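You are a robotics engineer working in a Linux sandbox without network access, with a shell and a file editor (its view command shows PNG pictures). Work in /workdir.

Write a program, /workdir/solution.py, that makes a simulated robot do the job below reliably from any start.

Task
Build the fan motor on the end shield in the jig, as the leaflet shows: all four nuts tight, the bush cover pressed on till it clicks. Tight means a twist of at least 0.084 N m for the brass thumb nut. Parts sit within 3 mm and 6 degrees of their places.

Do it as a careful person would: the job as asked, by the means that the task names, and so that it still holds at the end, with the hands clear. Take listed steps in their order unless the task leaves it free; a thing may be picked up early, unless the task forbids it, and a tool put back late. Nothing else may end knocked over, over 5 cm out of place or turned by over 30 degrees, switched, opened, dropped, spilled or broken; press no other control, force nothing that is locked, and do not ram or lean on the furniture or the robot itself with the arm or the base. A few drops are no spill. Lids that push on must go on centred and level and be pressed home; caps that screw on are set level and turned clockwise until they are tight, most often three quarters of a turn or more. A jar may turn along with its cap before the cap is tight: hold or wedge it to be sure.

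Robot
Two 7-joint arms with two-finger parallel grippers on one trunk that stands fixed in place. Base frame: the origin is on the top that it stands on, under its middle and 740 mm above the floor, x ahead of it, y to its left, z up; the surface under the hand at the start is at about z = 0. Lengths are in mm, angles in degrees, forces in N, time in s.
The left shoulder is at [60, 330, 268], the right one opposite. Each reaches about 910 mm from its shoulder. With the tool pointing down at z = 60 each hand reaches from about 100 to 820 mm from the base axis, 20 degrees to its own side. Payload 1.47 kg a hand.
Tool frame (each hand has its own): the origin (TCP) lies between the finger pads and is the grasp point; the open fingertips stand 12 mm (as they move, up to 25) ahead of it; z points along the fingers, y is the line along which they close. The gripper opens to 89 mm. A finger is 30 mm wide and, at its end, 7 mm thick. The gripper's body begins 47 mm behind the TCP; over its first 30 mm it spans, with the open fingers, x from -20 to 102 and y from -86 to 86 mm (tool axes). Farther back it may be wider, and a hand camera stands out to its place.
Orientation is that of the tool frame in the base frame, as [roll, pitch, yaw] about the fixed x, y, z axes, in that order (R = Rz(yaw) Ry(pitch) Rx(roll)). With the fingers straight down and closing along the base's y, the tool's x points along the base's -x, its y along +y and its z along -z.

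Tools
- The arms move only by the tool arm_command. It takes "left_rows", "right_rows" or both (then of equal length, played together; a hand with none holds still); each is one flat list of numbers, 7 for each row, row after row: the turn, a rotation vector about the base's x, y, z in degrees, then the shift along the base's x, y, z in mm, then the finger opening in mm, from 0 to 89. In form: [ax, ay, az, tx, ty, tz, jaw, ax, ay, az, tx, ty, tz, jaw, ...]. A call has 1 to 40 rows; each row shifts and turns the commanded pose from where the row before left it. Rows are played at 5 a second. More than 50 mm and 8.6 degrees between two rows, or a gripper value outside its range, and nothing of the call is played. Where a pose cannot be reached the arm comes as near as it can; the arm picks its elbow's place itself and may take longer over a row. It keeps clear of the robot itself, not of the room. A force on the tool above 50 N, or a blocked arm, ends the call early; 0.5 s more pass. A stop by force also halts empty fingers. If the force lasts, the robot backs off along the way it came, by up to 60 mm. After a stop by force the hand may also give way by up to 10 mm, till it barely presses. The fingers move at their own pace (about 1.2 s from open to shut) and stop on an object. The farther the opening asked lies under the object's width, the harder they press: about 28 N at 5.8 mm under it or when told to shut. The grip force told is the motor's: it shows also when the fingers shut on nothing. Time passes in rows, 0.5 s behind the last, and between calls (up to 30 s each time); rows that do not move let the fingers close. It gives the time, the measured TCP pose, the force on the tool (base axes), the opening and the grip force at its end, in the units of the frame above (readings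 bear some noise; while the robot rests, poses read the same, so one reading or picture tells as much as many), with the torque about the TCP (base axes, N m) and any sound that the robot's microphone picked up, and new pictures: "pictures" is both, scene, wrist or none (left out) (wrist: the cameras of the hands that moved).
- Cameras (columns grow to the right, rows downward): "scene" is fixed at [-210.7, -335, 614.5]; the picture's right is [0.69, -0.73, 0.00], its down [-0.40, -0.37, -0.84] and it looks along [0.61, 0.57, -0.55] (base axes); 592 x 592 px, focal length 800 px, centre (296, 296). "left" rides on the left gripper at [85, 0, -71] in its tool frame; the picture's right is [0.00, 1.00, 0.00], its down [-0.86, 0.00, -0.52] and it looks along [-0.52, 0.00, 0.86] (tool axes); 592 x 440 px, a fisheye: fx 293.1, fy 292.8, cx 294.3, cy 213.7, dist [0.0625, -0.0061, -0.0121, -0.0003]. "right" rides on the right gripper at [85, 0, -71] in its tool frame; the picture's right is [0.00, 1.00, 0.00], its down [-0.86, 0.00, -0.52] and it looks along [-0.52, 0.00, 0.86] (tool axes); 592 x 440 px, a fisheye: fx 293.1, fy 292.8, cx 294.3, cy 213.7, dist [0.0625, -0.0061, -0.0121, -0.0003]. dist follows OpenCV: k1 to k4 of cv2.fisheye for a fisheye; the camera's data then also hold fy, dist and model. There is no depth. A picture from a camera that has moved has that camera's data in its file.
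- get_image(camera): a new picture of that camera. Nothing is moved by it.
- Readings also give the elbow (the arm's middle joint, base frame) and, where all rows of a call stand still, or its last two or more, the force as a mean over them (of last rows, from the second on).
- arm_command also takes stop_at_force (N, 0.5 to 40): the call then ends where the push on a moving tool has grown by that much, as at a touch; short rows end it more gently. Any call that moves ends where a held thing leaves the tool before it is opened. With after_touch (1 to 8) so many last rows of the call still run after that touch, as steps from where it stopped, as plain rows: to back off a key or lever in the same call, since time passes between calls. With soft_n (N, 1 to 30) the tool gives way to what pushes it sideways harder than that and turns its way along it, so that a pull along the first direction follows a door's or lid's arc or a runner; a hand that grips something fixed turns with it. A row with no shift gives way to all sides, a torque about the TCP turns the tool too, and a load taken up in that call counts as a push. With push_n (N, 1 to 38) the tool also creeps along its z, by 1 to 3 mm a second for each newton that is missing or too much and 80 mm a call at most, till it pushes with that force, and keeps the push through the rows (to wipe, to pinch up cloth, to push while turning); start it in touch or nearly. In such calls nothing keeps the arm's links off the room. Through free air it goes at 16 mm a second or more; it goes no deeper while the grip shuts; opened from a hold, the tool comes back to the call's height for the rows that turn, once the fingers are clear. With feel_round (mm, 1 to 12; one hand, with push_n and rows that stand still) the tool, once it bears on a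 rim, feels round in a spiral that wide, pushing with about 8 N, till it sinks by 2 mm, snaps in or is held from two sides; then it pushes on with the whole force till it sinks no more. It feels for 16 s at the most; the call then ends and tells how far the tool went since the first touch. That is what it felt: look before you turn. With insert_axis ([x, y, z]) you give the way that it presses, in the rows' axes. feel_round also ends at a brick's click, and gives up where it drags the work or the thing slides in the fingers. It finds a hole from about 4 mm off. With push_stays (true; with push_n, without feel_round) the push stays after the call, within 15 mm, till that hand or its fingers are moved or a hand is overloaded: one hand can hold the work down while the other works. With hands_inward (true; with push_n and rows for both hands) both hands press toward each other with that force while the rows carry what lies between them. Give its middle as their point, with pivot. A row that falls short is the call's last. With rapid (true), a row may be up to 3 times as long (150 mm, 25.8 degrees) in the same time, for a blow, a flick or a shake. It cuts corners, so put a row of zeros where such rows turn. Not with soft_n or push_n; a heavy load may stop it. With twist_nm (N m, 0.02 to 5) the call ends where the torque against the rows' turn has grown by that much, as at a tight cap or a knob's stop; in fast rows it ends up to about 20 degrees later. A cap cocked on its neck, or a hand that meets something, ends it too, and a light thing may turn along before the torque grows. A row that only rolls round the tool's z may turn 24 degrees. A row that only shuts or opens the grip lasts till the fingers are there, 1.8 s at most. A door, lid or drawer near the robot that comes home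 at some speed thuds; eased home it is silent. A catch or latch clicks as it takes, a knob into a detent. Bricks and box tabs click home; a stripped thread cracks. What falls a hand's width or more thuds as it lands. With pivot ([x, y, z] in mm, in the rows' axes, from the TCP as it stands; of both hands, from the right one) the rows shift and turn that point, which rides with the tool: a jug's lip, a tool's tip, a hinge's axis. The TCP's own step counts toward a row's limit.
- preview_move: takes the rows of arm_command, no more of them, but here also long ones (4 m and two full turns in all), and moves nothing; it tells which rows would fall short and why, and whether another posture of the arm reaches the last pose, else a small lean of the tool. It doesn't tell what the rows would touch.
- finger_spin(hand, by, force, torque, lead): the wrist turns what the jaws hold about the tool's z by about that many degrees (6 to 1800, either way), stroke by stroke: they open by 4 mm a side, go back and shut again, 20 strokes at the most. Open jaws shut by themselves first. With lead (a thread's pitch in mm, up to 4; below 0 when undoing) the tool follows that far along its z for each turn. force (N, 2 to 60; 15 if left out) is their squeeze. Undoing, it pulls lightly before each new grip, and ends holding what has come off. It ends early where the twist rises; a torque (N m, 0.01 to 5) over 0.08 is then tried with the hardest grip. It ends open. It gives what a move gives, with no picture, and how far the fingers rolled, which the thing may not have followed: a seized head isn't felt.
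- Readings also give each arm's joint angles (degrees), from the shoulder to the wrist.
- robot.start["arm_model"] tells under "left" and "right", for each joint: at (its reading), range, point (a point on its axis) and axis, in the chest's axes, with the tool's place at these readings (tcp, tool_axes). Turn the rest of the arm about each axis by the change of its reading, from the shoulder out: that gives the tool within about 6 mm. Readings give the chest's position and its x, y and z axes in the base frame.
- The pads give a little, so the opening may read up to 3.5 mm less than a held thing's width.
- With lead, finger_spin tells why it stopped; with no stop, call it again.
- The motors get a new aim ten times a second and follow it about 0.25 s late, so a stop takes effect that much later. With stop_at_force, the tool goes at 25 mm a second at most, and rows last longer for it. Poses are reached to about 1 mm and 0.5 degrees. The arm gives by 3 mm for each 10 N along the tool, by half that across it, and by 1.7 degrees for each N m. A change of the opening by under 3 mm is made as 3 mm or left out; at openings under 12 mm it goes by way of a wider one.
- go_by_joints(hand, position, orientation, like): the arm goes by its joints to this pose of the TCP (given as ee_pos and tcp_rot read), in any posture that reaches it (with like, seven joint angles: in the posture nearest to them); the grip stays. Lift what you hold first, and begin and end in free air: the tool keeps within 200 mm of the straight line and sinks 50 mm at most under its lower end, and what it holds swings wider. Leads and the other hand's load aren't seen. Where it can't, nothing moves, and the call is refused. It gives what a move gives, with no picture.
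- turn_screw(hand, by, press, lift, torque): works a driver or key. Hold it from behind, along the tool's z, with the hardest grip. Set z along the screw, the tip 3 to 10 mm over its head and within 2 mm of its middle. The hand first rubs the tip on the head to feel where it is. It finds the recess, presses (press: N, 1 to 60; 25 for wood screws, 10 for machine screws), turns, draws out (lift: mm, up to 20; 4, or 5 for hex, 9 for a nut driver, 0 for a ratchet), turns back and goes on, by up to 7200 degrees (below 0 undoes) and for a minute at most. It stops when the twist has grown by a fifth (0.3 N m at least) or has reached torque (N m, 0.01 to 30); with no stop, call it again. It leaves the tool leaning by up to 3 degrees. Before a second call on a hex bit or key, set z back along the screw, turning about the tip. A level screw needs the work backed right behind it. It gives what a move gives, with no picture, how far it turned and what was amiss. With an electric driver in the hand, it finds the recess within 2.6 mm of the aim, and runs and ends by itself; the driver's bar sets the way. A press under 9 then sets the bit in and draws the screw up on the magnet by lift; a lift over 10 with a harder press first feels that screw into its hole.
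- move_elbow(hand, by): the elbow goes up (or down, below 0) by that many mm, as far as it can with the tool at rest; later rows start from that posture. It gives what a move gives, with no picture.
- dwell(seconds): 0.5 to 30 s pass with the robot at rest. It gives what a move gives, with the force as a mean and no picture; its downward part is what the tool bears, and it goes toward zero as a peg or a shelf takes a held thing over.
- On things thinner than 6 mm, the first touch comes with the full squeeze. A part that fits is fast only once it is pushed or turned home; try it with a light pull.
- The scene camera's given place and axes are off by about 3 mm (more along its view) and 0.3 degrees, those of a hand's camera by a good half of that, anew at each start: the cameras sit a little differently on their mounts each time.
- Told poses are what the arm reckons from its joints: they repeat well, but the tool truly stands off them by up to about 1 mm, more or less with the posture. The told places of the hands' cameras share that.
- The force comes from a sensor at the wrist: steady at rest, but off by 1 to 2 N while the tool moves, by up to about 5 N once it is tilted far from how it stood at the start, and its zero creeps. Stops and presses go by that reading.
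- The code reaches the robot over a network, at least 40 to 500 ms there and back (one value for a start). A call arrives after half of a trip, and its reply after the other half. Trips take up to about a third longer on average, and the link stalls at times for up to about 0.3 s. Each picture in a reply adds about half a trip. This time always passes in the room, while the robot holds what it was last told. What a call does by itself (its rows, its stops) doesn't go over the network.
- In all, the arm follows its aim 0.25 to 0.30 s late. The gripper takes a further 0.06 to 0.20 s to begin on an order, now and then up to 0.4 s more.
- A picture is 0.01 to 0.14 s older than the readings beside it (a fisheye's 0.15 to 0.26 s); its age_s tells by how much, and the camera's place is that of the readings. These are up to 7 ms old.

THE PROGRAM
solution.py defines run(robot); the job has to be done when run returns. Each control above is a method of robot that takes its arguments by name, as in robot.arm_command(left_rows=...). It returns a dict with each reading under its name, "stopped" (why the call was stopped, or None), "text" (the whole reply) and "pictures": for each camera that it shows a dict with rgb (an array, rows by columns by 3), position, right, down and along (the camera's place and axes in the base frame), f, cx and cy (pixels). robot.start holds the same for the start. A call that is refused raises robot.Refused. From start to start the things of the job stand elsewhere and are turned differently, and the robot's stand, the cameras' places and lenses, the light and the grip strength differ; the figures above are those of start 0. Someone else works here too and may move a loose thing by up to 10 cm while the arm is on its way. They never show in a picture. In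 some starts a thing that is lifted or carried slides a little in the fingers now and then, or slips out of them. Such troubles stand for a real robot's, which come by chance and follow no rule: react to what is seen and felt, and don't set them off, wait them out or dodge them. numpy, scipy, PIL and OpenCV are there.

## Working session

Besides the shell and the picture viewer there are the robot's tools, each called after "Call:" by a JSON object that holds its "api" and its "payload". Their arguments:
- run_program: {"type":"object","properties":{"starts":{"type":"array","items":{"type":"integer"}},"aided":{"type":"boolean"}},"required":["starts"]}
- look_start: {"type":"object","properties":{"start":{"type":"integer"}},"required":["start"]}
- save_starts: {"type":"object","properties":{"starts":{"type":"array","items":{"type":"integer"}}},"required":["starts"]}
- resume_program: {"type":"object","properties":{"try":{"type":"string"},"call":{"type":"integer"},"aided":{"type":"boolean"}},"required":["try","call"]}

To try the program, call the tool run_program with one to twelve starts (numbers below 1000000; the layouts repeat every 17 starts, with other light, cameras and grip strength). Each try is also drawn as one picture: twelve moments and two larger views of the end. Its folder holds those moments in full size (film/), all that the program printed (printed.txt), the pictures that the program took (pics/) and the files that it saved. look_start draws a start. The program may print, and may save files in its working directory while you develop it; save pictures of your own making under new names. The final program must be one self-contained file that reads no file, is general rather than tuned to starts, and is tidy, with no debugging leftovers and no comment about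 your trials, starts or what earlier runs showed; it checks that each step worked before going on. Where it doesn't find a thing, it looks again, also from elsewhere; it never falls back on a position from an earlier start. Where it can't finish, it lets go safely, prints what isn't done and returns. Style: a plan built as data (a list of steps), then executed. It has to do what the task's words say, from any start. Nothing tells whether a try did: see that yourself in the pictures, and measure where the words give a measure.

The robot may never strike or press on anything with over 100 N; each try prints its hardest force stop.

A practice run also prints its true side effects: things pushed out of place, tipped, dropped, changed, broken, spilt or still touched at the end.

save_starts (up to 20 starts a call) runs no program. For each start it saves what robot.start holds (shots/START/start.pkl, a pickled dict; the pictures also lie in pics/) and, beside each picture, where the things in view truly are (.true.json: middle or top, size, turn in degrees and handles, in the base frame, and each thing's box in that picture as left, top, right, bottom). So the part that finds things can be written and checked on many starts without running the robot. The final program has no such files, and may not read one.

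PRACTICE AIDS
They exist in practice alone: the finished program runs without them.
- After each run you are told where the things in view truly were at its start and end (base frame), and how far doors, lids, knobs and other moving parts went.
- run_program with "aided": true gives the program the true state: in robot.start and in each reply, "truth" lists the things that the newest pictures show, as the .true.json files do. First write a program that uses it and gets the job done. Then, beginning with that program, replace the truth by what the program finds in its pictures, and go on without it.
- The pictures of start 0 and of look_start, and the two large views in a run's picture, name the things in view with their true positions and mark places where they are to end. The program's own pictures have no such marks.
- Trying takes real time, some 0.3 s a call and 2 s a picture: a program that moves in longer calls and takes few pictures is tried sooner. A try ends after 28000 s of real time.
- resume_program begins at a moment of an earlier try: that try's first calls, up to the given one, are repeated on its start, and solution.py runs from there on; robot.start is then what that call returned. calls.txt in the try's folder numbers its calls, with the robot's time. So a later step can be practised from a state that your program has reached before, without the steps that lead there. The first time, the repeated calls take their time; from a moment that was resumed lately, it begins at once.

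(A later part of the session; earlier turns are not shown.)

```bash
cd /workdir; cat src/d_arm.py src/e_bench.py
```

```text
# ---------------------------------------------------------------- the arms

@dataclass(frozen=True, eq=False)
class Hold:
    """A thing in the fingers."""
    load: Thing             # in tool axes
    width: float
    lean: float             # of the hand, when the thing is as it was found
    useful: bool            # it can be fitted or stood up from this hold, not only shifted

    @property
    def upright_lean(self):
        axis = self.load.pose[:3, 2]
        return bearing((-axis[2], axis[0]))

    def bringing(self, place, facing, lean):
        """The hand's pose with the thing's foot over a place, and its lowest point at that height."""
        turned = hand_pose((0, 0, 0), facing, lean)
        thing = self.load.moved(turned)
        return frame(np.subtract(place, (*thing.pose[:2, 3], thing.bounds[0][2]))) @ turned


def hold_of(thing, piece, turn, lean, aside, depth, useful, cramped):
    """The hold on a piece of a thing, with the hand turned so far from its long way, and the piece so far from
    the pads' middle line and their end. The pads stay clear of the bench, which may leave the hold shallow."""
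    bulk = wireframe(piece)
    height = thing.part.grip + depth if thing.upright else bulk[:, 2].mean()
    way = thing.pose[:3, 2 if thing.lying else 1]
    hand = hand_pose(apply(thing.pose, (0, 0, height)), bearing(way) + turn, lean)
    width = np.ptp(apply(inv(hand) @ thing.pose, bulk)[:, 1])
    tips = reach_of_tips(width)
    hand = hand @ frame((-aside, 0, depth - tips))
    lift = max(0, 1.8 - apply(hand, [(-15, 0, tips), (15, 0, tips)])[:, 2].min())
    load = thing.moved(inv(raised(hand, lift)))
    most = 8 if thing.lying and not aside else 4 if cramped else 2.5
    return Hold(load, width, lean, useful) if np.ptp(load.points[:, 1]) < 70 and (useful or lift < most) else None


def holds(thing, useful, cramped=False):
    """Ways to take a thing as it rests, the handiest first. In a cramped spot it may be held less deep,
    a small one that lies on its side across its corners, and a lying rotor by its shaft."""
    turns = (0, 180, 90, 270) if thing.lying else (0, 90) if thing.part.symmetry == 180 else (0,)
    if cramped and thing.lying and thing.part.height < 20:
        turns += (45, 135, 225, 315)
    if not useful:
        leans = sorted(range(-40, 51, 10), key=abs)
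        asides = (0, -5, 5, -10.5, 10.5) if cramped else (0, -10.5, 10.5)
        ways = [(turn, lean, aside, 5) for lean in leans for turn in turns
                for aside in sorted(asides, key=lambda aside: abs(aside + 0.4 * lean))]
    elif thing.upright:
        ways = [(turn, 0, 0, 0) for turn in turns]
    else:
        ways = [(0, -20, 0, 8) if thing.part is ROTOR else (0, 0, -11, 8)]
    piece = LONG_END if thing.part is ROTOR and thing.upright else thing.shape[:1]
    options = [(piece, *way) for way in ways]
    if thing.part is ROTOR and thing.lying and cramped and not useful:
        options += [(LONG_END, turn, lean, aside, depth) for turn, lean, aside, depth in ways if abs(lean) <= 30]
    return [hold for option in options if (hold := hold_of(thing, *option, useful, cramped))]


class Arm:
    """A stance of an arm is the azimuth and the radius of the TCP from the arm's base, its height,
    the twist of the hand from that azimuth, and the hand's lean. Its pose is the one measured;
    its aim is the one commanded, from which rows count."""

    def __init__(self, robot, name):
        self.robot, self.name = robot, name
        self.side = 1 if name == "left" else -1
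        self.base = np.array([60, 330 * self.side, 0])
        self.mount = CAMERA
        self.home = None
        self.hold = None
        self.jaw = 88
        self.snapped = False    # a snap has been heard since this was last cleared
        self.allowed = []       # poses that the robot has said that the arm reaches
        self.barred = []        # poses that the arm has turned out not to reach
        self.read(robot.start)

    def read(self, reply):
        turn = Rotation.from_euler("xyz", reply[f"{self.name}_tcp_rot"], degrees=True)
        self.pose = self.aim = frame(reply[f"{self.name}_ee_pos"], turn.as_rotvec(degrees=True))
        self.width = reply[f"{self.name}_width"]
        self.squeeze = reply[f"{self.name}_finger_force"]
        self.joints = reply[f"{self.name}_joint angles"]
        self.elbow = reply[f"{self.name}_elbow"]
        self.borne = reply[f"{self.name}_contact_force"][2]
        self.snapped |= "snap" in str(reply.get("heard"))
        return reply

    @property
    def load(self):
        return self.hold.load.moved(self.pose)

    @property
    def elbow_aside(self):
        """How far the elbow stands out of the upright plane through the shoulder and the wrist."""
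        return abs(np.cross(unit((apply(self.pose, WRIST_POINT) - self.base) * (1, 1, 0)), self.elbow - self.base)[2])

    def pose_at(self, azimuth, radius, height, twist=0, lean=0):
        return hand_pose(self.base + radius * heading(azimuth) + (0, 0, height), azimuth + twist, lean)

    def stance(self, pose):
        way = pose[:3, 3] - self.base
        twist = wrap(bearing(pose[:3, 1]) + 90 - bearing(way))
        if pose is self.pose:
            twist += 360 * round((self.side * self.joints[6] - twist) / 360)
        return np.array([bearing(way), norm(way[:2]), way[2], twist, bearing((-pose[2, 2], pose[2, 0]))])

    def swing(self, *stances):
        """Poses along the way through these stances."""
        return [self.pose_at(*stance) for start, end in pairwise(stances) for stance in np.linspace(start, end, 12)]

    def stretches_to(self, pose, margin=0):
        to_shoulder = apply(inv(pose), self.base + SHOULDER) - WRIST_POINT
        span = np.hypot(norm(to_shoulder[:2]) - CRANK, to_shoulder[2])
        return apply(pose, WRIST_POINT)[2] > 85 and 104 + 3 * margin < span < 635

    def reaches(self, pose, margin):
        azimuth, _, _, twist, _ = self.stance(pose)
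        behind_post = any(x < 50 and y * self.side < 0 for x, y, _ in apply(pose, [(0, 0, 0), WRIST_POINT]))
        from_other_base = apply(pose, [WRIST_POINT, CAMERA[:3, 3]]) - self.base * (1, -1, 1)
        return (abs(azimuth) < 170 and abs(twist) <= 145 - 2 * margin and not behind_post
                and norm(from_other_base[:, :2], axis=1).min() > min(130 * margin - 195, 210)
                and self.stretches_to(pose, margin) and all(stride(pose, other) > 5 for other in self.barred))

    def posture(self, pose):
        """The joint angles that give a pose with the elbow straight up."""
        tool = pose[:3, [2, 1, 0]] * (1, -1, 1)
        wrist = apply(pose, WRIST_POINT) - self.base - SHOULDER
        ahead = wrist
        for _ in range(10):
            point = wrist - CRANK * unit(ahead - tool[:, 0] * (ahead @ tool[:, 0]))
            azimuth, slope, span = bearing(point), bearing((norm(point[:2]), point[2])), norm(point)
            upper = slope + corner(UPPER_ARM, span, FOREARM) + 10.2
            lower = slope - corner(FOREARM, span, UPPER_ARM) - 12.7
            forearm = Rotation.from_euler("ZY", (azimuth, -lower), degrees=True).as_matrix()
            ahead = forearm[:, 0]
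        roll, bend, spin = Rotation.from_matrix(forearm.T @ tool).as_euler("XYX", degrees=True)
        return [-self.side * azimuth, 90 - upper, 0, upper - lower, -self.side * roll, bend, -self.side * spin]

    def elbow_at(self, pose):
        """About where the elbow stands when it is straight up."""
        wrist = apply(pose, WRIST_POINT) - self.base - SHOULDER
        span = norm(wrist[:2]) - CRANK, wrist[2]
        ahead, up, _ = UPPER_ARM * heading(bearing(span) + corner(UPPER_ARM, norm(span), FOREARM))
        return self.base + SHOULDER + ahead * heading(bearing(wrist)) + (0, 0, up)

    def rows(self, poses, opening):
        """The argument that takes this arm through the poses."""
        rows = [[*Rotation.from_matrix(end[:3, :3] @ start[:3, :3].T).as_rotvec(degrees=True),
                 *(end - start)[:3, 3], opening] for start, end in pairwise([self.aim, *poses])]
        return {f"{self.name}_rows": np.round(rows, 3).ravel().tolist()}

    def previews(self, poses, opening):
        """Whether the robot says that it can go through these poses."""
        picks = np.linspace(0, len(poses) - 1, min(len(poses), 40)).round().astype(int)
        reply = self.robot.preview_move(**self.rows([poses[pick] for pick in picks], opening))
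        return "fall short" not in reply["text"]

    def check(self, reply):
        """Reads a move's reply, and finds out whether the held thing has slipped: out of the fingers,
        or so far down that they have caught a narrower piece of it."""
        self.read(reply)
        if self.hold and (self.width < self.hold.width - 5 or self.squeeze < 0.3):
            load, caught = self.hold.load, self.width > 10 and self.squeeze > 10
            self.hold = replace(self.hold, load=load.moved(frame((0, 0, 15))), width=self.width) if caught else None
            raise Trouble(f"the {load.part.name} has slipped")
        return reply

    def play(self, poses, **options):
        reply = self.check(self.robot.arm_command(**self.rows(poses, self.jaw), **options))
        if not reply["stopped"] and "push_n" not in options and stride(self.pose, poses[-1]) < 2.5:
            self.aim = poses[-1]
        return reply

    def rest(self, rows, **options):
        return self.play([self.aim] * rows, **options)

    def push(self, force, reach=0):
        """Pushes along the tool, feeling round for a hole within that reach."""
        if reach:
            self.rest(3, push_n=force, feel_round=reach)
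        else:
            self.rest(6, push_n=force)

    def follow(self, poses, step=40, touch=None):
        """Goes along the poses. Tells whether it came to their end without a touch of that force."""
        options = {"stop_at_force": touch} if touch else {}
        for _ in range(5):
            poses = glide([self.aim, *poses], step)[1:]
            stopped = self.play(poses[:40], **options)["stopped"]
            if stopped and "left the tool" not in stopped:
                if touch:
                    return False
                raise Trouble(f"the {self.name} arm was stopped: {stopped}")
            if not stopped and len(poses) <= 40 and stride(self.pose, poses[-1]) < 5:
                return True
            poses = poses[np.argmin([stride(self.pose, pose) for pose in poses[:40]]):]
        self.barred.append(poses[-1])
        raise Trouble(f"the {self.name} arm does not get there")

    def rise(self, height, step=15):
        self.follow([raised(self.aim, height)], step)

    def grip(self, opening):
        self.jaw = min(opening, 88)
        self.rest(1)

    def close(self, opening):
        """Shuts the fingers on a thing, and waits until they are at rest."""
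        self.grip(opening)
        for _ in range(5):
            before = self.width
            self.rest(3)
            if abs(self.width - before) < 0.7:
                return

    def close_on(self, hold, opening=0):
        """Takes that hold, if the fingers come to rest on a thing of its width. If not, they open again.
        A felt ring is held lightly, as a hard squeeze pinches it to what it sits round."""
        before = self.jaw
        opening, hardest = (hold.width - 2.2, 17) if hold.load.part is FELT else (opening, np.inf)
        self.close(opening)
        least = hold.width - 4.5 if hold.useful else 0.55 * hold.width
        if least < self.width < hold.width + 2.5 and 0.3 < self.squeeze < hardest:
            self.hold = replace(hold, width=min(hold.width, self.width + 2))
        else:
            self.grip(before)
        return self.hold is not None

    def let_go(self, slack):
        thing, width, self.hold = self.load, self.hold.width, None
        self.grip(width + slack)
        return thing

    def raise_elbow(self):
        self.check(self.robot.move_elbow(hand=self.name, by=200))

    def go_by_joints(self, pose):
        orientation = Rotation.from_matrix(pose[:3, :3]).as_euler("xyz", degrees=True)
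        reply = self.check(self.robot.go_by_joints(hand=self.name, position=pose[:3, 3].tolist(),
                                                   orientation=orientation.tolist(), like=self.posture(pose)))
        if stride(self.pose, pose) > 15:
            raise Trouble(f"the {self.name} arm was stopped: {reply['stopped']}")
        if stride(self.pose, pose) < 2.5:
            self.aim = pose

    def sweep(self, stances):
        """Goes through the stances. Where the hand turns, it goes by the joints, so that the elbow stays up,
        in hops short enough to keep to the way."""
        for start, end in pairwise(stances):
            azimuth, radius, height, twist, lean = abs(end - start)
            if azimuth + twist + lean > 12:
                leaning = max(abs(start[4]), abs(end[4]))
                hops = max(azimuth / 60, np.hypot(radius, height) / 130, twist * leaning / 1700, lean / 20)
                for stance in np.linspace(start, end, int(hops) + 2)[1:]:
                    self.go_by_joints(self.pose_at(*stance))
            elif stride(self.pose, self.pose_at(*end)) > 2:
                self.follow([self.pose_at(*end)])

    def shoot(self):
        return self.rest(2, pictures="wrist")["pictures"][self.name], self.pose, self.width

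    def look(self):
        return View(*self.shoot(), self.mount)

    def calibrate(self, shots, jig):
        """Finds how the camera sits on its mount: what that is off by shifts the jig another way in each shot."""
        for spread in (4, 3, 1.5):
            effects, shifts = [0.05 * np.eye(5)], [np.zeros(5)]
            for view in (View(*shot, self.mount) for shot in shots):
                seen, share = view.fit(jig, (spread, spread, spread, 0, 0, 1), [view.hand])
                effects.append(share ** 2 * np.c_[view.tool[:3, :3], np.eye(3, 2)])
                shifts.append(share ** 2 * (seen.pose - jig.pose)[:3, 3])
            error = np.linalg.lstsq(np.vstack(effects), np.concatenate(shifts), rcond=None)[0]
            self.mount, jig = frame(-error[:3]) @ self.mount, jig.moved(frame((*error[3:], 0)))
# ---------------------------------------------------------------- the bench, and ways to move about on it

WRIST = (Round(60, -60, 200),)
ELBOW = 105                 # the room that an elbow needs round it
OPENING = 12                # how much wider than a thing the fingers come down on it


@dataclass(frozen=True, eq=False)
class Move:
    """An arm takes a thing at one pose and lets it go at another."""
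    arm: Arm
    hold: Hold
    grasp: np.ndarray
    release: np.ndarray


def exists(options):
    return any(True for _ in options)


def above(grasp, hold):
    """The grasp, drawn back until the fingers are well clear of the thing."""
    return grasp @ frame((0, 0, hold.load.bounds[0][2] - 55))


class Bench:
    """Keeps track of what stands where."""

    def __init__(self, arms, jig, leaflet, parts):
        self.arms = arms
        places = ((ROBOT, np.eye(4)), (RACK + WALLS + BEYOND_BENCH, jig), (LEAFLET, leaflet))
        self.room = [Body((solid,), pose) for shape, pose in places for solid in shape]
        self.walls = Body(WALLS, jig)
        self.motor = Body(JIG + REAR_SHIELD, jig)
        self.rings = [Thing(part.shape, jig @ frame(place), part) for part, place in RINGS_ON_POSTS]
        self.loose = list(self.rings)
        self.unfitted = list(parts)

    def of_kind(self, part):
        return [thing for thing in self.loose if thing.part is part]

    def missing(self):
        parts = list(self.unfitted)
        for thing in self.loose:
            if thing.part in parts:
                parts.remove(thing.part)
        return parts

    def notice(self, views):
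        """Forgets the things that these pictures show to be gone, and adds the missing ones that they show."""
        searches = [Search(view, [*self.room, self.motor, *self.rings]) for view in views]
        self.loose = [thing for thing in self.loose if not any(search.misses(thing) for search in searches)]
        self.loose += identify(searches, self.missing(), self.loose)

    def inspect(self, view, thing):
        """Where exactly a thing is, by a picture from close by; None if it is not there."""
        self.loose.remove(thing)
        if not thing.on_post:
            self.notice([view])
        near = [new for new in self.of_kind(thing.part) if new.distance(thing.middle) < 12]
        roughly, score = examine(view, near[0] if near else thing, thing)
        if score < (0.5 if thing.on_post else 0.3):
            return None
        seen, _ = examine(view, roughly, thing)
        if seen.lying:
            seen = max(seen.twins(), key=lambda twin: twin.pose[:3, 2] @ thing.pose[:3, 2])
        seen = replace(seen, ends_known=thing.ends_known and seen.pose[:3, 2] @ thing.pose[:3, 2] > 0.8)
        self.loose = [other for other in self.loose if other not in near[:1]] + [seen]
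        return seen

    def build(self, step):
        shape = self.motor.shape + tuple(solid.shifted(*step.seat) for solid in step.part.shape)
        self.motor = Body(shape, self.motor.pose)
        self.unfitted.remove(step.part)

    def is_clear(self, movers, margin, but=None):
        bodies = [body for body in (self.motor, *self.loose, *self.room) if body is not but]
        return all(mover.clears(body, margin) for mover in movers for body in bodies)

    def admits(self, arm, pose, opening, margin, but=None):
        """Whether an arm may have its hand at that pose."""
        movers = [Body(hand_shape(round(opening)), pose)]
        wrist = apply(pose, WRIST_POINT)
        if wrist[2] < 200:
            movers.append(Body(WRIST, frame(wrist)))
        return (movers[0].bounds[0][2] > 1 and self.walls.distance(arm.elbow_at(pose)) > ELBOW
                and self.is_clear(movers, margin, but))

    def routes(self, arm, origin, goal, opening, hold, but=None):
        """Clear ways between two poses as lists of stances: up, across and down, the lowest first. They keep
        further off things away from their ends."""
        start, end = arm.stance(origin), arm.stance(goal)

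        def passable(pose):
            margin = min(12, 1.5 + 0.2 * min(apart(pose, other) + 2 * turn_between(pose, other)
                                             for other in (origin, goal)))
            loads = [hold.load.moved(pose)] if hold else []
            return (arm.stretches_to(pose) and self.admits(arm, pose, opening, margin, but)
                    and self.is_clear(loads, margin, but) and all(load.bounds[0][2] > margin for load in loads))

        def climb(stance, height, detour, low):
            azimuth, radius, z, twist, lean = stance
            bend = (azimuth, detour, z, twist, lean) if low else (azimuth, radius, max(z, height), twist, lean)
            top = (azimuth, detour or radius, max(z, height), twist, min(lean, 0) if detour is None else 0)
            return [stance, np.array(bend), np.array(top)]

        def routes_by(*manner):
            for height in range(max(60, int(min(start[2], end[2]))), 370, 25):
                stances = climb(start, height, *manner) + climb(end, height, *manner)[::-1]
                if all(arm.stretches_to(pose, 14) for pose in arm.swing(*stances[2:4])) and all(
                        passable(pose) for pose in glide(arm.swing(*stances), 15) if stride(pose, origin) > 20):
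                    yield stances

        for detour, low in ((None, False), (0, False), (250, False), (400, False), (400, True), (300, True)):
            yield from islice(routes_by(detour, low), 0, 5, 4)

    def grasps(self, arm, thing, hold, margin):
        """The clear poses in which an arm gets this hold of a thing, the least twisted first."""
        poses = [twin.pose @ inv(hold.load.pose) for twin in thing.twins()]
        for grasp in sorted(poses, key=lambda pose: abs(arm.stance(pose)[3])):
            way = glide([grasp, above(grasp, hold), raised(above(grasp, hold), 75)], 20)
            if arm.reaches(above(grasp, hold), margin) and all(
                    arm.reaches(pose, margin) and self.admits(arm, pose, hold.width + OPENING, margin, thing)
                    for pose in way):
                yield grasp

    def lookout(self, release, hold):
        """The pose over the motor from which the camera sees both the held thing and its seat."""
        rise = self.motor.bounds[1][2] + 20 - hold.load.moved(release).bounds[0][2]
        return raised(release, rise) @ frame((-hold.width / 2 - 10, 0, 0))

    def seatings(self, arm, hold, step, margin):
        """The clear poses in which an arm has the held part in its seat."""
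        jig = self.motor.pose
        poses = [hold.bringing(apply(jig, step.seat), bearing(jig[:3, 0]) + facing, 0)
                 for facing in range(0, 360, 90)]
        for release in sorted(poses, key=lambda pose: abs(arm.stance(pose)[3])):
            if abs(wrap(bearing((inv(jig) @ release @ hold.load.pose)[:3, 0]), step.part.symmetry or 1)) > 10:
                continue
            way = (release, raised(release, 50), self.lookout(release, hold))
            hand = Body(hand_shape(round(hold.width + step.slack)), raised(release, step.drop + 2))
            if hand.clears(self.motor, 0.5) and all(
                    arm.reaches(pose, margin) and self.admits(arm, pose, hold.width + OPENING, margin, self.motor)
                    for pose in way):
                yield release

    def fitters(self, step, margin):
        """The arms and holds that get a standing part into its seat."""
        ways = product(self.arms, holds(step.part.resting()[0][0], True))
        return [(arm, hold) for arm, hold in ways if exists(self.seatings(arm, hold, step, margin))]

    def settings(self, arm, hold, thing):
        """The clear poses in which an arm sets the held thing down, tipped up if the hold allows."""
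        tips = hold.useful and not thing.upright
        lean = hold.lean if not tips else hold.upright_lean if thing.part is ROTOR else 68
        twists = (60, -60, 90, -90) if tips else (0, 45, -45, 90, -90, 120, -120)
        spots = product(range(-90, 91, 8), range(400 if tips else 280, 530, 40))
        for azimuth, radius in sorted(spots, key=lambda spot: apart(arm.pose_at(*spot, 0), thing.pose)):
            spot = arm.pose_at(azimuth, radius, 0)[:3, 3]
            patch = Body((Round(hold.width / 2, 0, 150),), frame(spot))
            if not (self.is_clear([patch], 30, thing) and all(patch.clears(body, 60) for body in self.room)):
                continue
            for twist in twists:
                release = hold.bringing(spot, azimuth + twist, lean)
                release = raised(release, max(0, 1.5 - Body(hand_shape(18), release).bounds[0][2]))
                if self.is_clear([hold.load.moved(release).settled()], 20, thing) and all(
                        arm.reaches(pose, 10) and self.admits(arm, pose, hold.width + OPENING, 10, thing)
                        for pose in (release, raised(release, 30))):
                    yield release

    def is_handy(self, thing, fitters):
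        """Whether an arm can take a thing a stage further from there."""
        ways = fitters if thing.upright else product(self.arms, holds(thing, True))
        return any(exists(self.grasps(arm, thing, hold, 10)) for arm, hold in ways)

    def connects(self, thing, move):
        """Whether the arm has a clear way to a thing, and on from there with it."""
        arm, hold = move.arm, move.hold
        clear = above(move.grasp, hold)
        goal = self.lookout(move.release, hold) if hold.useful and thing.upright else raised(move.release, 30)
        return (exists(self.routes(arm, arm.pose, clear, hold.width + OPENING, None))
                and exists(self.routes(arm, clear, goal, hold.width, hold, thing)))

    def moves(self, arms, things, step):
        """The ways to get one of these things a stage nearer to its seat, the best first. Of like things,
        the one nearest to the motor is taken first, before the motor grows in its way."""
        roomy = self.fitters(step, 3)
        fitters = roomy or self.fitters(step, 2)
        if not fitters:
            raise Trouble(f"the seat of the {step.part.name} is out of reach")
        things = sorted(things, key=lambda thing: (not thing.upright, apart(thing.pose, self.motor.pose)))
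        for thing, (useful, margin) in product(things, (*product((True, False), (10, 3)), (True, 2), (False, 2))):
            ends = (thing.pose, self.motor.pose)
            handiest = sorted(arms, key=lambda arm: sum(abs(arm.stance(pose)[1] - 400) for pose in ends))
            for hold, arm in product(holds(thing, useful, cramped=margin < 3), handiest):
                for grasp in islice(self.grasps(arm, thing, hold, margin), 2):
                    if useful and thing.upright:
                        releases = self.seatings(arm, hold, step, margin if roomy else 2)
                    else:
                        releases = (release for release in self.settings(arm, hold, thing)
                                    if self.is_handy(hold.load.moved(release).settled(), fitters))
                    for release in islice(releases, 4):
                        yield thing, Move(arm, hold, grasp, release)
                        if not arm.reaches(grasp, margin):
                            break
```

```bash
cd /workdir; cat src/f_job.py
```

```text
# ---------------------------------------------------------------- the job

GIVE = 0.25                 # how far the arm gives along the tool, in mm for each newton


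class Job:
    def __init__(self, robot):
        self.arms = self.left, self.right = Arm(robot, "left"), Arm(robot, "right")
        self.troubles = (Trouble, robot.Refused)
        self.bench = None
        self.last_seen = frame((300, 0, 0))
        self.vain_searches = 0

    # ------------------------------------------------------------ looking round

    def survey(self, parts):
        """Finds the jig, the leaflet and the parts."""
        shots = {arm: [] for arm in self.arms}
        self.bench = Bench(self.arms, *self.find_furniture(shots), parts)
        for arm in self.arms:
            homes = [arm.pose_at(azimuth * arm.side, 260, 340) for azimuth in range(60, -46, -15)]
            arm.home = next((pose for pose in homes if self.bench.admits(arm, pose, 88, 40)), arm.pose)
            self.park(arm)
        for arm in self.arms:
            outward = [(azimuth * arm.side, radius, 300, 0, 15)
                       for radius, azimuth in product((330, 260), range(35, -16, -10))]
            shots[arm] += self.shoot(arm, outward, 40)
            of_jig = [shot for twist in (-90, 0, 90) for shot in self.shoot_jig(arm, twist)]
            arm.calibrate(of_jig, self.bench.motor)
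            shots[arm] += of_jig
        views = [View(*shot, arm.mount) for arm in self.arms for shot in shots[arm]]
        nearest = min(views, key=lambda view: norm(view.tool[:3, 3] - self.bench.motor.middle))
        self.bench.motor = nearest.fit(self.bench.motor, (3, 3, 0, 0, 0, 1), [nearest.hand])[0]
        self.bench.notice(views)

    def find_furniture(self, shots):
        """The poses of the jig and the leaflet, as seen from high above. An arm stretches as it turns
        inward, which keeps its elbow off the walls."""
        for arm in (self.right, self.left):
            arm.rise(max(5, 345 - arm.pose[2, 3]), 40)
            arm.go_by_joints(arm.pose_at(-15 * arm.side, 270, 340))
        for azimuths in ((60, 15), (75, 40, 0)):
            for arm, azimuth in product(self.arms, azimuths):
                with suppress(*self.troubles):
                    arm.go_by_joints(arm.pose_at(-azimuth * arm.side, 310 + 1.5 * azimuth, 300, 0, 15))
                shots[arm].append(arm.shoot())
            views = [View(*shot, arm.mount) for arm in self.arms for shot in shots[arm]]
            jig = find_jig(views)
            leaflet = None if jig is None else find_leaflet(views, jig)
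            if leaflet is not None:
                return jig, leaflet
        raise Trouble("the jig and the leaflet are not in sight")

    def shoot(self, arm, stances, margin):
        """A shot from the first of these stances that leaves the open hand that much room, as a list."""
        for pose in (arm.pose_at(*stance) for stance in stances):
            if arm.reaches(pose, 3) and self.bench.admits(arm, pose, 88, margin) and self.can_go(arm, 88, pose):
                with suppress(*self.troubles):
                    self.travel(arm, pose, 88)
                    return [arm.shoot()]
        return []

    def shoot_jig(self, arm, twist):
        azimuth, distance = arm.stance(self.bench.motor.pose)[:2]
        radii = sorted(range(280, 581, 20), key=lambda radius: abs(radius - distance))
        return self.shoot(arm, [(azimuth, radius, 175, twist) for radius in radii], 15)

    def find(self, part):
        """The loose things of that kind. Where none is known, looks round the bench and at the rack's posts."""
        bench = self.bench
        outlooks = [(arm, (azimuth, 330, 280, twist, 10)) for twist in (0, 70, -70)
                    for arm in self.arms for azimuth in range(-90 + twist // 5, 91, 36)]
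        outlooks.sort(key=lambda outlook: apart(outlook[0].pose_at(*outlook[1]), self.last_seen))
        for arm, stance in outlooks:
            if bench.of_kind(part):
                break
            for shot in self.shoot(arm, [stance], 30):
                bench.notice([View(*shot, arm.mount)])
        if not bench.of_kind(part):
            self.vain_searches += 1
            bench.loose += [ring for ring in bench.rings if ring.part is part]
        if self.vain_searches > 2:
            raise Impasse(f"the {part.name} is not to be seen")
        return bench.of_kind(part) or self.find(part)

    # ------------------------------------------------------------ getting about

    def go(self, arm, goal):
        if arm.elbow_aside > 50:
            arm.raise_elbow()
        with suppress(arm.robot.Refused):
            for route in self.bench.routes(arm, arm.pose, goal, arm.width, arm.hold):
                if arm.previews(arm.swing(*route), arm.jaw):
                    return arm.sweep(route)
        arm.barred.append(goal)
        raise Trouble(f"the {arm.name} arm has no clear way")

    def park(self, arm):
        if stride(arm.pose, arm.home) > 10:
            self.go(arm, arm.home)

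    def make_way(self, arm):
        for other in self.arms:
            if other is not arm:
                self.park(other)

    def can_go(self, arm, opening, *goals):
        """Whether the robot says that an arm gets through these poses; the answer is kept for the last one."""
        if any(stride(goals[-1], pose) < 15 for pose in arm.allowed):
            return True
        self.make_way(arm)
        passes = arm.previews(arm.swing(*map(arm.stance, (arm.pose, *goals))), min(opening, 88))
        (arm.allowed if passes else arm.barred).append(goals[-1])
        return passes

    def travel(self, arm, goal, opening=None):
        self.make_way(arm)
        if opening and abs(opening - arm.jaw) > 1:
            arm.grip(opening)
        self.go(arm, goal)

    # ------------------------------------------------------------ taking and setting down

    def choose(self, arms, things, step):
        for thing, move in islice(self.bench.moves(arms, things, step), 200):
            clear = above(move.grasp, move.hold)
            ways = ((raised(clear, 75), clear, move.grasp), (raised(move.release, 75), move.release))
            opening = move.hold.width + OPENING
            if self.bench.connects(thing, move) and all(self.can_go(move.arm, opening, *way) for way in ways):
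                return thing, move
        raise Trouble(f"the {step.part.name} is out of reach")

    def approach(self, step):
        """Goes over a part of the kind needed, until a picture from there shows exactly where it is."""
        thing = None
        for _ in range(6):
            seen_before = thing is not None
            if not seen_before:
                thing, move = self.choose(self.arms, self.find(step.part), step)
            self.last_seen = thing.pose
            self.travel(move.arm, above(move.grasp, move.hold), move.hold.width + OPENING)
            thing = self.bench.inspect(move.arm.look(), thing)
            if thing is not None:
                thing, move = self.choose([move.arm], [thing], step)
                if seen_before or stride(move.arm.pose, above(move.grasp, move.hold)) < 60:
                    return thing, move
        raise Trouble(f"the {step.part.name} is not clearly seen")

    def fetch(self, step):
        """Gets a part upright into a hand that reaches its seat, shifting it or standing it up first if need be."""
        for _ in range(8):
            thing, move = self.approach(step)
            if not self.take(thing, move):
                continue
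            if move.hold.useful and thing.upright:
                return move
            self.set_down(move.arm, move.release)
        raise Trouble(f"the {step.part.name} does not come to stand")

    def take(self, thing, move):
        """Picks a thing up. A nut that turns out to be the other way round is left for another grasp."""
        arm, hold = move.arm, move.hold
        clear = above(move.grasp, hold)
        self.travel(arm, clear, hold.width + OPENING)
        try:
            if not arm.follow([move.grasp], 4, touch=5):
                raise Trouble(f"the fingers met something at the {thing.part.name}")
            if thing.part is NUT and hold.useful and not thing.ends_known:
                nut = replace(hold.load.moved(move.grasp), ends_known=True)
                if hollowness(arm.look(), nut) > 0.3:
                    self.bench.loose[self.bench.loose.index(thing)] = nut.flipped()
                    return False
            if thing.bounds[1][2] < 8:
                arm.follow([raised(move.grasp, -4)], 0.7, touch=3)
            self.bench.loose.remove(thing)
            if not arm.close_on(hold):
                raise Trouble(f"the fingers did not close on the {thing.part.name}")
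            off = (inv(arm.pose) @ move.grasp)[:3, 3] * (1, 0, 1)
            arm.hold = replace(arm.hold, load=hold.load.moved(frame(off)))
            return True
        finally:
            arm.follow([clear], 8)

    def check_load(self, arm):
        """Looks whether the held thing has slid down in the fingers, and returns the picture."""
        view = arm.look()
        seen, _ = view.fit(arm.load, (0.3, 0.3, 3, 0, 0, 0), [view.hand], arm.pose)
        slide = (seen.middle - arm.load.middle) @ arm.pose[:3, 2]
        if slide > 1.5:
            arm.hold = replace(arm.hold, load=arm.hold.load.moved(frame((0, 0, slide))))
        return view

    def set_down(self, arm, release):
        self.travel(arm, raised(release, 30))
        if arm.follow([raised(release, 8)], 5, touch=4):
            arm.follow([raised(release, -3)], 0.7, touch=2)
        self.bench.loose.append(arm.let_go(OPENING).settled())
        self.last_seen = release
        arm.rise(45, 8)

    # ------------------------------------------------------------ fitting

    def fit(self, step):
        """Fetches a part and fits it. Where it does not go in, it is tried again from another side. Where it
        gets loose over the motor, it is taken anew. It is worked in if it was on its way into its seat, or is
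        a bush that has landed upright, which sticks there. Else it may have toppled, and goes back to the bench."""
        move = self.fetch(step)
        arm, hold = move.arm, move.arm.hold
        arm.snapped = False
        others = [pose for pose in self.bench.seatings(arm, hold, step, 3) if turn_between(pose, move.release) > 45]
        lower = self.insert
        for release in (move.release, move.release, *others[:1], move.release):
            lowered = False
            try:
                if lowered := lower(arm, release, step):
                    step.finish(self, arm, step)
                    break
                self.withdraw(arm)
            except self.troubles as trouble:
                if arm.hold or apart(arm.pose, release) > 50:
                    raise
                guided = lowered or step.sway or arm.pose[2, 3] - release[2, 3] < step.mouth - step.seat[2] + 3
                entered = guided and apart(arm.pose, release) < 9
                if not self.retake(arm, hold, release, step):
                    raise
                if not (entered or step.part is BUSH and stands_upright(arm.look(), arm.load)):
                    raise
                print(f"Taking it anew: {trouble}.")
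                lower = self.work_in
        else:
            raise Trouble(f"the {step.part.name} does not go down into its seat")
        self.bench.build(step)
        self.withdraw(arm)

    def retake(self, arm, hold, release, step):
        """Closes the fingers over a part's seat, which centres it if it is there. Tells whether it is."""
        arm.grip(max(arm.jaw, hold.width + step.slack))
        self.withdraw(arm)
        grasp = raised(self.seated(hold, release, step), max(step.rest, 0.8 * step.drop))
        openings = [hold.width + slack for slack in (18, 12)
                    if Body(hand_shape(round(hold.width + slack)), raised(grasp, 2)).clears(self.bench.motor, 1)]
        over = raised(grasp, max(self.bench.motor.bounds[1][2], step.mouth + step.part.height) + 45 - grasp[2, 3])
        self.travel(arm, over, max([hold.width + step.slack, *openings]))
        arm.follow([grasp], 3, touch=4)
        return arm.close_on(hold, max(hold.width - 6, 0))

    def withdraw(self, arm):
        """Rises until the fingers and what they hold are over the motor's top."""
        lowest = min(arm.pose[2, 3] - 25, arm.load.bounds[0][2] if arm.hold else np.inf)
        if lowest < self.bench.motor.bounds[1][2] + 15:
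            arm.rise(self.bench.motor.bounds[1][2] + 20 - lowest, 8)

    def height(self, arm, step):
        """How far the held part's foot is over its seat."""
        return arm.load.pose[2, 3] - apply(self.bench.motor.pose, step.seat)[2]

    def seated(self, hold, near, step):
        """The hand's pose with a part in its seat, square with the jig and turned about as that pose."""
        jig = self.bench.motor.pose
        facing = bearing(near[:3, 1]) + 90
        facing -= wrap(facing - bearing(jig[:3, 0]), 90)
        return hold.bringing(apply(jig, step.seat), facing, hold.upright_lean)

    def way_in(self, arm, release, step):
        """Looks at the motor from close by, and returns the hand's way down from where the held part first
        meets it. A part that goes over the shaft meets the shaft where that leans."""
        bench = self.bench
        self.travel(arm, bench.lookout(release, arm.hold))
        view = self.check_load(arm)
        blockers = [view.hand, arm.load]
        bench.motor, share = view.fit(bench.motor, (1.2, 1.2, 0, 0, 0, 0.5), blockers)
        if share < 0.3:
            raise Trouble("the motor is not clearly seen")
        seated = self.seated(arm.hold, release, step)
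        entry, bottom = raised(seated, step.mouth - step.seat[2]), raised(seated, step.drop or -3)
        if not step.sway:
            return entry, bottom
        aside = find_tip(view, bench.motor.pose, step.sway, blockers)
        return aside @ entry, aside @ raised(entry, -4), raised(entry, -11), bottom

    def insert(self, arm, release, step):
        """Lowers the held part, feeling round where it is held up. Tells whether it has come to its seat."""
        entry, *way, bottom = self.way_in(arm, release, step)
        arm.follow([raised(entry, arm.pose[2, 3] - entry[2, 3])])
        if not arm.follow([raised(entry, 4)], 5, touch=4):
            return False
        for reach in (*step.reaches, None):
            if arm.follow([*way, bottom], 1.5, touch=4) or self.height(arm, step) < step.rest + 1.2 or reach is None:
                break
            arm.push(step.force, reach)
            if self.height(arm, step) < step.rest + 1.2:
                break
            way = [pose for pose in way if pose[2, 3] < arm.pose[2, 3] - 3][-1:]
            if not way:
                bottom = raised(arm.pose, bottom[2, 3] - arm.pose[2, 3])
        return (self.height(arm, step) < max(step.rest, step.drop) + 2.5
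                and apart(arm.pose, self.seated(arm.hold, release, step)) < 7)

    def work_in(self, arm, release, step):
        """Pushes in a part that is about its seat already, unless it is one that falls into it."""
        if not step.drop:
            arm.push(step.force, step.reaches[0])
        return True

    def release(self, arm, step):
        arm.let_go(step.slack)

    def touch_top(self, arm, step, opening):
        """Lets the part go and sets the fingertips on its top. Returns the hand's height for when it is home."""
        arm.rise(GIVE * max(arm.borne, 0), 2)
        arm.let_go(step.slack)
        home = apply(self.bench.motor.pose, step.seat)[2] + step.part.height + reach_of_tips(opening)
        arm.rise(home + 9 - arm.pose[2, 3], 8)
        arm.grip(opening)
        arm.follow([raised(arm.pose, -11)], 1, touch=4)
        return home

    def pat_down(self, arm, step):
        home = self.touch_top(arm, step, 19)
        if arm.pose[2, 3] > home + 2.5:
            arm.push(10)
        if arm.pose[2, 3] > home + 2.5:
            raise Trouble(f"the {step.part.name} does not lie flat")

    def press_home(self, arm, step):
        home = self.touch_top(arm, step, 12)
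        for force in (25, 38, 38):
            arm.push(force)
            if arm.pose[2, 3] < home + 1.5:
                return
        raise Trouble(f"the {step.part.name} does not go home")

    def snap_on(self, arm, step):
        self.touch_top(arm, step, 16)
        for force in (15, 25, 32, 38, 38):
            arm.push(force)
            if arm.snapped:
                return
        raise Impasse(f"the {step.part.name} does not click")

    def screw_tight(self, arm, step):
        """Spins a nut down. Where the spinning leaves the arm askew, the hand rises off the nut and comes anew."""
        seated = self.seated(arm.hold, arm.pose, step)
        arm.hold = None
        for _ in range(8):
            stopped = arm.read(arm.robot.finger_spin(hand=arm.name, by=1800, lead=0.7, torque=0.12))["stopped"]
            arm.jaw = arm.width
            if stopped and "torque asked for" in stopped:
                return
            if arm.width < 10:
                raise Trouble(f"the {step.part.name} is not on its stud")
            if stopped or arm.elbow_aside > 60:
                grasp = raised(seated, max(arm.pose[2, 3] - seated[2, 3], 0))
                arm.grip(20)
                self.withdraw(arm)
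                self.go(arm, raised(grasp, 55))
                arm.follow([grasp], 4, touch=4)
        raise Impasse(f"the {step.part.name} does not get tight")

    # ------------------------------------------------------------ when something goes wrong

    def recover(self):
        """Gets the hands clear, and sets down what they still hold."""
        for arm in self.arms:
            if stride(arm.pose, arm.home) > 10 and apart(arm.pose, self.bench.motor.pose) < 70:
                self.withdraw(arm)
            if arm.hold:
                arm.hold = replace(arm.hold, useful=False)
                for release in islice(self.bench.settings(arm, arm.hold, arm.load), 30):
                    if self.can_go(arm, arm.hold.width + OPENING, raised(release, 60), release):
                        self.set_down(arm, release)
                        break
                else:
                    raise Trouble(f"there is no room to set down the {arm.hold.load.part.name}")

    def carry_out(self, step):
        """Fits a part, with fresh tries where something goes wrong."""
        self.vain_searches = 0
        for tries_left in reversed(range(9)):
            for arm in self.arms if tries_left % 3 == 2 else ():
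                arm.allowed, arm.barred = [], []
            try:
                self.recover()
                return self.fit(step)
            except self.troubles as trouble:
                if not tries_left:
                    raise
                print(f"Trying again: {trouble}.")

    def leave(self):
        """Sets down what is still held, and parks the arms as far as they can be."""
        with suppress(*self.troubles):
            self.recover()
        for arm in self.arms:
            with suppress(*self.troubles):
                self.park(arm)


@dataclass(frozen=True)
class Step:
    part: Part
    seat: tuple             # where its foot ends, in the jig's axes
    mouth: float            # the height of its foot when it first meets the motor
    finish: object          # what is done once it is lowered
    sway: float = 0         # how far aside the shaft's tip may lean, if it goes over the shaft
    rest: float = 0         # how far over its seat it comes to rest by itself
    drop: float = 0         # how far over its seat it is let go, where the fingers have no room
    force: float = 8        # with which it is pushed in
    slack: float = 6        # how far the fingers open
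    reaches: tuple = (2.5, 3.5, 4)      # how far the hand feels round for its seat, push by push


STRAIGHT_FIRST = (0, 0, 2.5)            # for a felt ring, which feeling round may pinch to its bush

PLAN = [
    Step(CAPACITOR, (46, 0, 24), 34.5, Job.release),
    Step(BUSH, (0, 0, 25), 29, Job.press_home, force=20),
    Step(FELT, (0, 0, 29), 38, Job.pat_down, reaches=STRAIGHT_FIRST),
    Step(STATOR, (0, 0, 32), 87, Job.release),
    Step(ROTOR, (0, 0, 26.5), 73, Job.release, slack=10),
    Step(SPACER, (0, 0, 65), 126.5, Job.release, sway=3.7, drop=6),
    Step(WASHER, (0, 0, 77), 126.5, Job.release, sway=3.7),
    Step(FRONT_SHIELD, (0, 0, 64), 109.5, Job.release, sway=3.7),
    *(Step(NUT, (*STUDS[stud], 84), 95, Job.screw_tight, rest=4.5) for stud in (0, 2, 1, 3)),
    Step(BUSH, (0, 0, 85), 126.5, Job.press_home, sway=3.7, force=20),
    Step(FELT, (0, 0, 89), 98, Job.pat_down, reaches=STRAIGHT_FIRST),
    Step(COVER, (0, 0, 84), 110, Job.snap_on, sway=1, rest=4),
    Step(COLLAR, (0, 0, 101), 126.5, Job.release, sway=1),
]


def run(robot):
    job, steps = Job(robot), list(PLAN)
    try:
        job.survey([step.part for step in steps])
        while steps:
            job.carry_out(steps[0])
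            del steps[0]
    except (Impasse, *job.troubles) as trouble:
        print(f"Stopped: {trouble}. Not fitted: {', '.join(step.part.name for step in steps)}.")
    if all(arm.home is not None for arm in job.arms):
        job.leave()
```

```bash
cd /workdir; ls runs/034_start698 runs/035_start698; cat runs/034_start698/printed.txt | head -60; head -c 1500 runs/034_start698/calls.txt; cat dev/wrap.py
```

```text
runs/034_start698:
calls.txt
film.png
printed.txt
solution.py

runs/035_start698:
calls.txt
film
film.png
pics
printed.txt
solution.py
Trying again: the nut has slipped.
1 1.0 s arm_command
2 4.6 s go_by_joints
3 5.7 s arm_command
4 9.3 s go_by_joints
5 11.2 s go_by_joints
6 12.2 s arm_command
7 13.9 s go_by_joints
8 14.9 s arm_command
9 16.6 s go_by_joints
10 17.6 s arm_command
11 20.2 s go_by_joints
12 21.9 s arm_command
13 28.0 s preview_move
14 29.2 s go_by_joints
15 31.0 s go_by_joints
16 31.3 s preview_move
17 32.4 s go_by_joints
18 34.7 s go_by_joints
19 36.2 s go_by_joints
20 36.4 s preview_move
21 36.5 s preview_move
22 37.7 s arm_command
23 38.8 s go_by_joints
24 39.8 s arm_command
25 40.0 s preview_move
26 40.1 s preview_move
27 41.2 s go_by_joints
28 43.0 s go_by_joints
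29 44.9 s go_by_joints
30 45.9 s arm_command
31 46.0 s preview_move
32 46.1 s preview_move
33 48.7 s go_by_joints
34 49.8 s arm_command
35 49.9 s preview_move
36 50.0 s preview_move
37 52.6 s go_by_joints
38 53.6 s arm_command
39 54.7 s preview_move
40 56.5 s go_by_joints
41 58.4 s go_by_joints
42 58.5 s preview_move
43 58.6 s preview_move
44 59.8 s go_by_joints
45 61.1 s go_by_joints
46 62.1 s arm_command
47 62.3 s preview_move
48 62.5 s preview_move
49 63.7 s go_by_joints
50 65.7 s go_by_joints
51 68.1 s go_by_joints
52 69.1 s arm_command
53 69.3 s preview_move
54 69.4 s preview_move
55 72.0 s go_by_joints
56 73.0 s arm_command
57 73.2 s preview_move
58 73.3 s preview_move
59 75.9 s go_by_joints
60 76.9 s arm_command
61 107.1 s preview_move
62 109.5 s go_by_joints
63 111.1 s go_by_joints
64 113.4 s go_by_joints
65 113.5 s preview_move
66 113.6 s preview_move
67 1

# ======== development wrapper ========
import pickle as _pk, hashlib as _hl, time as _tm, traceback as _tb
np.set_printoptions(precision=1, suppress=True, linewidth=250)
_LOG = open('log.txt', 'w'); _META = open('meta.pkl', 'wb'); _T0 = _tm.time()
_N = {'bronze bush':BUSH,'wound stator':STATOR,'cage rotor':ROTOR,'blue spacer':SPACER,'front end shield':FRONT_SHIELD,'white shaft collar':COLLAR,'box capacitor':CAPACITOR,'brass thumb nut':NUT,'black bush cover':COVER,'felt oil ring':FELT,'red fibre washer':WASHER}
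class _S: n = 0; truth = None; job = None; clock = 0; tag = ''; step = -1
def log(*a): print(*a, file=_LOG, flush=True)
def _save(**k): _pk.dump(k, _META); _META.flush()
def _d(t): return f'{t.part.name}@{t.middle} ax{t.pose[:3,2].round(2).tolist()} yaw{bearing(t.pose[:3,0]):.0f}'
def _true(t):
    c = [x for x in _S.truth or [] if _N.get(x['name']) is t.part]
    return min(c, key=lambda x: norm(x['centre'] - t.middle)) if c else None
def _ts(t):
    x = _true(t); return '' if not x else f"TRUE {x['centre']} yaw {x['yaw']} tilt {x['tilt']} z {x['foot_top_z']}"
def _aside(o, h):
    b = np.array([60, 330 if h == 'left' else -330, 0]); w = o[h+'_ee_pos'] + Rotation.from_euler('xyz', o[h+'_tcp_rot'], degrees=True).apply((0, 0, -247))
    return np.cross(unit((w - b) * (1, 1, 0)), o[h+'_elbow'] - b)[2]
class _Proxy:
    def __init__(s, r): s.r = r; s.start = r.start; s.Refused = r.Refused
    def __getattr__(s, name):
        def call(**kw):
            try: o = getattr(s.r, name)(**kw)
            except s.Refused as e: log('  REFUSED', name, e); raise
            finally: _S.n += 1
            h = kw.get('hand') or ('left' if 'left_rows' in kw else 'right'); rows = kw.get(h + '_rows', [])
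            ex = [l[:230] for l in o['text'].split('\n') if not l.startswith(('left_', 'right_', 'chest', 'clock', 'left joints', 'right joints', 'truth', 'head pan', 'hardest press', 'stops so far'))]
            ex = ['TOUCH' if 'as was asked' in l else l for l in ex]
            if name == 'preview_move':
                if 'every row' not in o['text']: log('  .', _S.n, 'preview', h[0], ex)
                return o
            if o.get('pictures'): _S.truth = o.get('truth')
            _S.clock = o['clock']; opt = {k: v for k, v in kw.items() if 'rows' not in k and k not in ('hand', 'like', 'orientation', 'position')}
            log('  .', _S.n, f"{o['clock']:.0f}s", h[0], name if name != 'arm_command' else f'{len(rows)//7}r j{rows[-1]:.0f}', *(f'{k[:7]}={v}' for k, v in opt.items()), np.array(o[h+'_ee_pos']), 'F', np.array(o[h+'_contact_force']), 'w', o[h+'_width'], o[h+'_finger_force'], 'e%.0f/%.0f' % (o[h+'_joint angles'][2], _aside(o, h)), *ex, *(['OFF', np.round(kw['like']), np.round(o[h+'_joint angles'])] if 'like' in kw and max(abs(np.subtract(kw['like'], o[h+'_joint angles']))) > 8 else []))
            return o
        return call
def _trace(cls, name, before=None, after=None):
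    f = getattr(cls, name)
    def g(*a, **k):
        old = _S.tag
        if cls is Job and name != 'check_load': _S.tag = name
        try:
            if before: before(*a, **k)
            r = f(*a, **k)
            if after: after(r, *a, **k)
            return r
        finally: _S.tag = old
    setattr(cls, name, g)
def _state(job):
    b = job.bench
    return b and dict(jig=b.motor.pose, leaflet=b.room[-1].pose, room_jig=b.room[len(ROBOT)].pose, loose=[(t.part.name, t.pose, t.ends_known) for t in b.loose], step=len(PLAN) - len(b.unfitted), mounts=[a.mount for a in job.arms], homes=[a.home for a in job.arms], jaws=[a.jaw for a in job.arms])
def _shot(r, arm):
    _save(kind='shot', n=_S.n, tag=_S.tag, md5=_hl.md5(r[0]['rgb'].tobytes()).hexdigest(), cam={k: v for k, v in r[0].items() if k != 'rgb'}, tool=r[1], w=r[2], mount=arm.mount, hand=arm.name, truth=_S.truth, state=_state(_S.job), load=arm.hold and (arm.hold.load.part.name, arm.hold.load.pose, arm.hold.width))
_trace(Arm, 'shoot', after=_shot)
def _init(r, job, robot): _S.job = job
_trace(Job, '__init__', after=_init)
def _fit(job, step):
    st = _state(job); log(f"STEP {st['step']} {step.part.name} call {_S.n} t {_S.clock:.0f} real {_tm.time()-_T0:.0f}"); _save(kind='step', n=_S.n, state=st)
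_trace(Job, 'fit', before=_fit)
_trace(Job, 'survey', after=lambda r, job, *a: log('SURVEY jig', job.bench.motor.pose[:3, 3], round(bearing(job.bench.motor.pose[:3, 0]), 1), 'missing', [p.name for p in job.bench.missing()]))
_trace(Job, 'find'); _trace(Job, 'fetch'); _trace(Job, 'set_down')
_trace(Job, 'take', before=lambda job, t, m: log(' TAKE', m.arm.name[0], 'use' if m.hold.useful else 'SHIFT', _d(t), m.arm.stance(m.grasp).round(), '>', m.arm.stance(m.release).round()))
_trace(Bench, 'inspect', after=lambda r, b, v, t: log(' INSPECT', _d(t), '->', r and _d(r), 'score %.2f' % _S.score, _ts(r or t)))
def _cl(job, arm): _S.before = arm.hold.load
_trace(Job, 'check_load', before=_cl, after=lambda r, job, arm, *a: arm.hold and log(' LOAD shift', arm.hold.load.middle - _S.before.middle, 'lean %.1f' % arm.hold.upright_lean, _d(arm.load), _ts(arm.load)))
_trace(Job, 'insert', after=lambda r, job, arm, rel, step: log(' INSERTED', r, 'height %.1f' % job.height(arm, step), 'off', apply(inv(job.bench.motor.pose), arm.load.pose[:3, 3]) - step.seat))
def _vf(r, view, body, *a, **k):
    if body.shape is SHAFT_TIP: return
    if _S.tag in ('insert', 'set_down') or _S.tag == 'survey' and a[0][2] == 2: log('   fit', getattr(getattr(body, 'part', None), 'name', len(body.shape)), 'share %.2f' % r[1], r[0].middle - body.middle, 'turn %.1f' % turn_between(r[0].pose, body.pose))
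_ft = find_tip
def find_tip(*a):
    r = _ft(*a); log('   TIP', r[:3, 3]); return r
_ex = examine
def examine(*a):
    r = _ex(*a); _S.score = r[1]; return r
_trace(Arm, 'calibrate', after=lambda r, arm, *a: log('CAL', arm.name, arm.mount[:3, 3] - CAMERA[:3, 3]))
_trace(View, 'fit', after=_vf)
def _after(r, job, step):
    if AIDED_CHECK and _S.truth is not None:
        arm = max(job.arms, key=lambda a: stride(a.pose, a.home)); _S.tag = 'after'; arm.look()
        log(' AFTER', step.part.name, apply(job.bench.motor.pose, step.seat), _ts(Thing(step.part.shape, job.bench.motor.pose @ frame(step.seat), step.part)))
_trace(Job, 'fit', after=_after)
def _err(name):
    f = getattr(Job, name)
    def g(*a):
        try: return f(*a)
        except BaseException as e: log(' TROUBLE', name, e); raise
    setattr(Job, name, g)
_err('fit'); _err('recover'); _err('survey')
_soe = hollowness
def hollowness(view, nut):
    r = _soe(view, nut); x = _true(nut)
    t = None if not x else x['tilt'] > 90 if nut.upright else bool(heading(x['yaw']) @ nut.pose[:3, 2] > 0)
    log(' OPEN_END %.2f' % r, 'true', t); _save(kind='nut', n=_S.n, pose=nut.pose, said=r, true=t)
    return r
_run = run
def run(robot):
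    try: _run(_Proxy(robot))
    except BaseException:
        log(_tb.format_exc()); print(_tb.format_exc()[-300:])
    log(f'END t {_S.clock:.0f} real {_tm.time()-_T0:.0f}')
```

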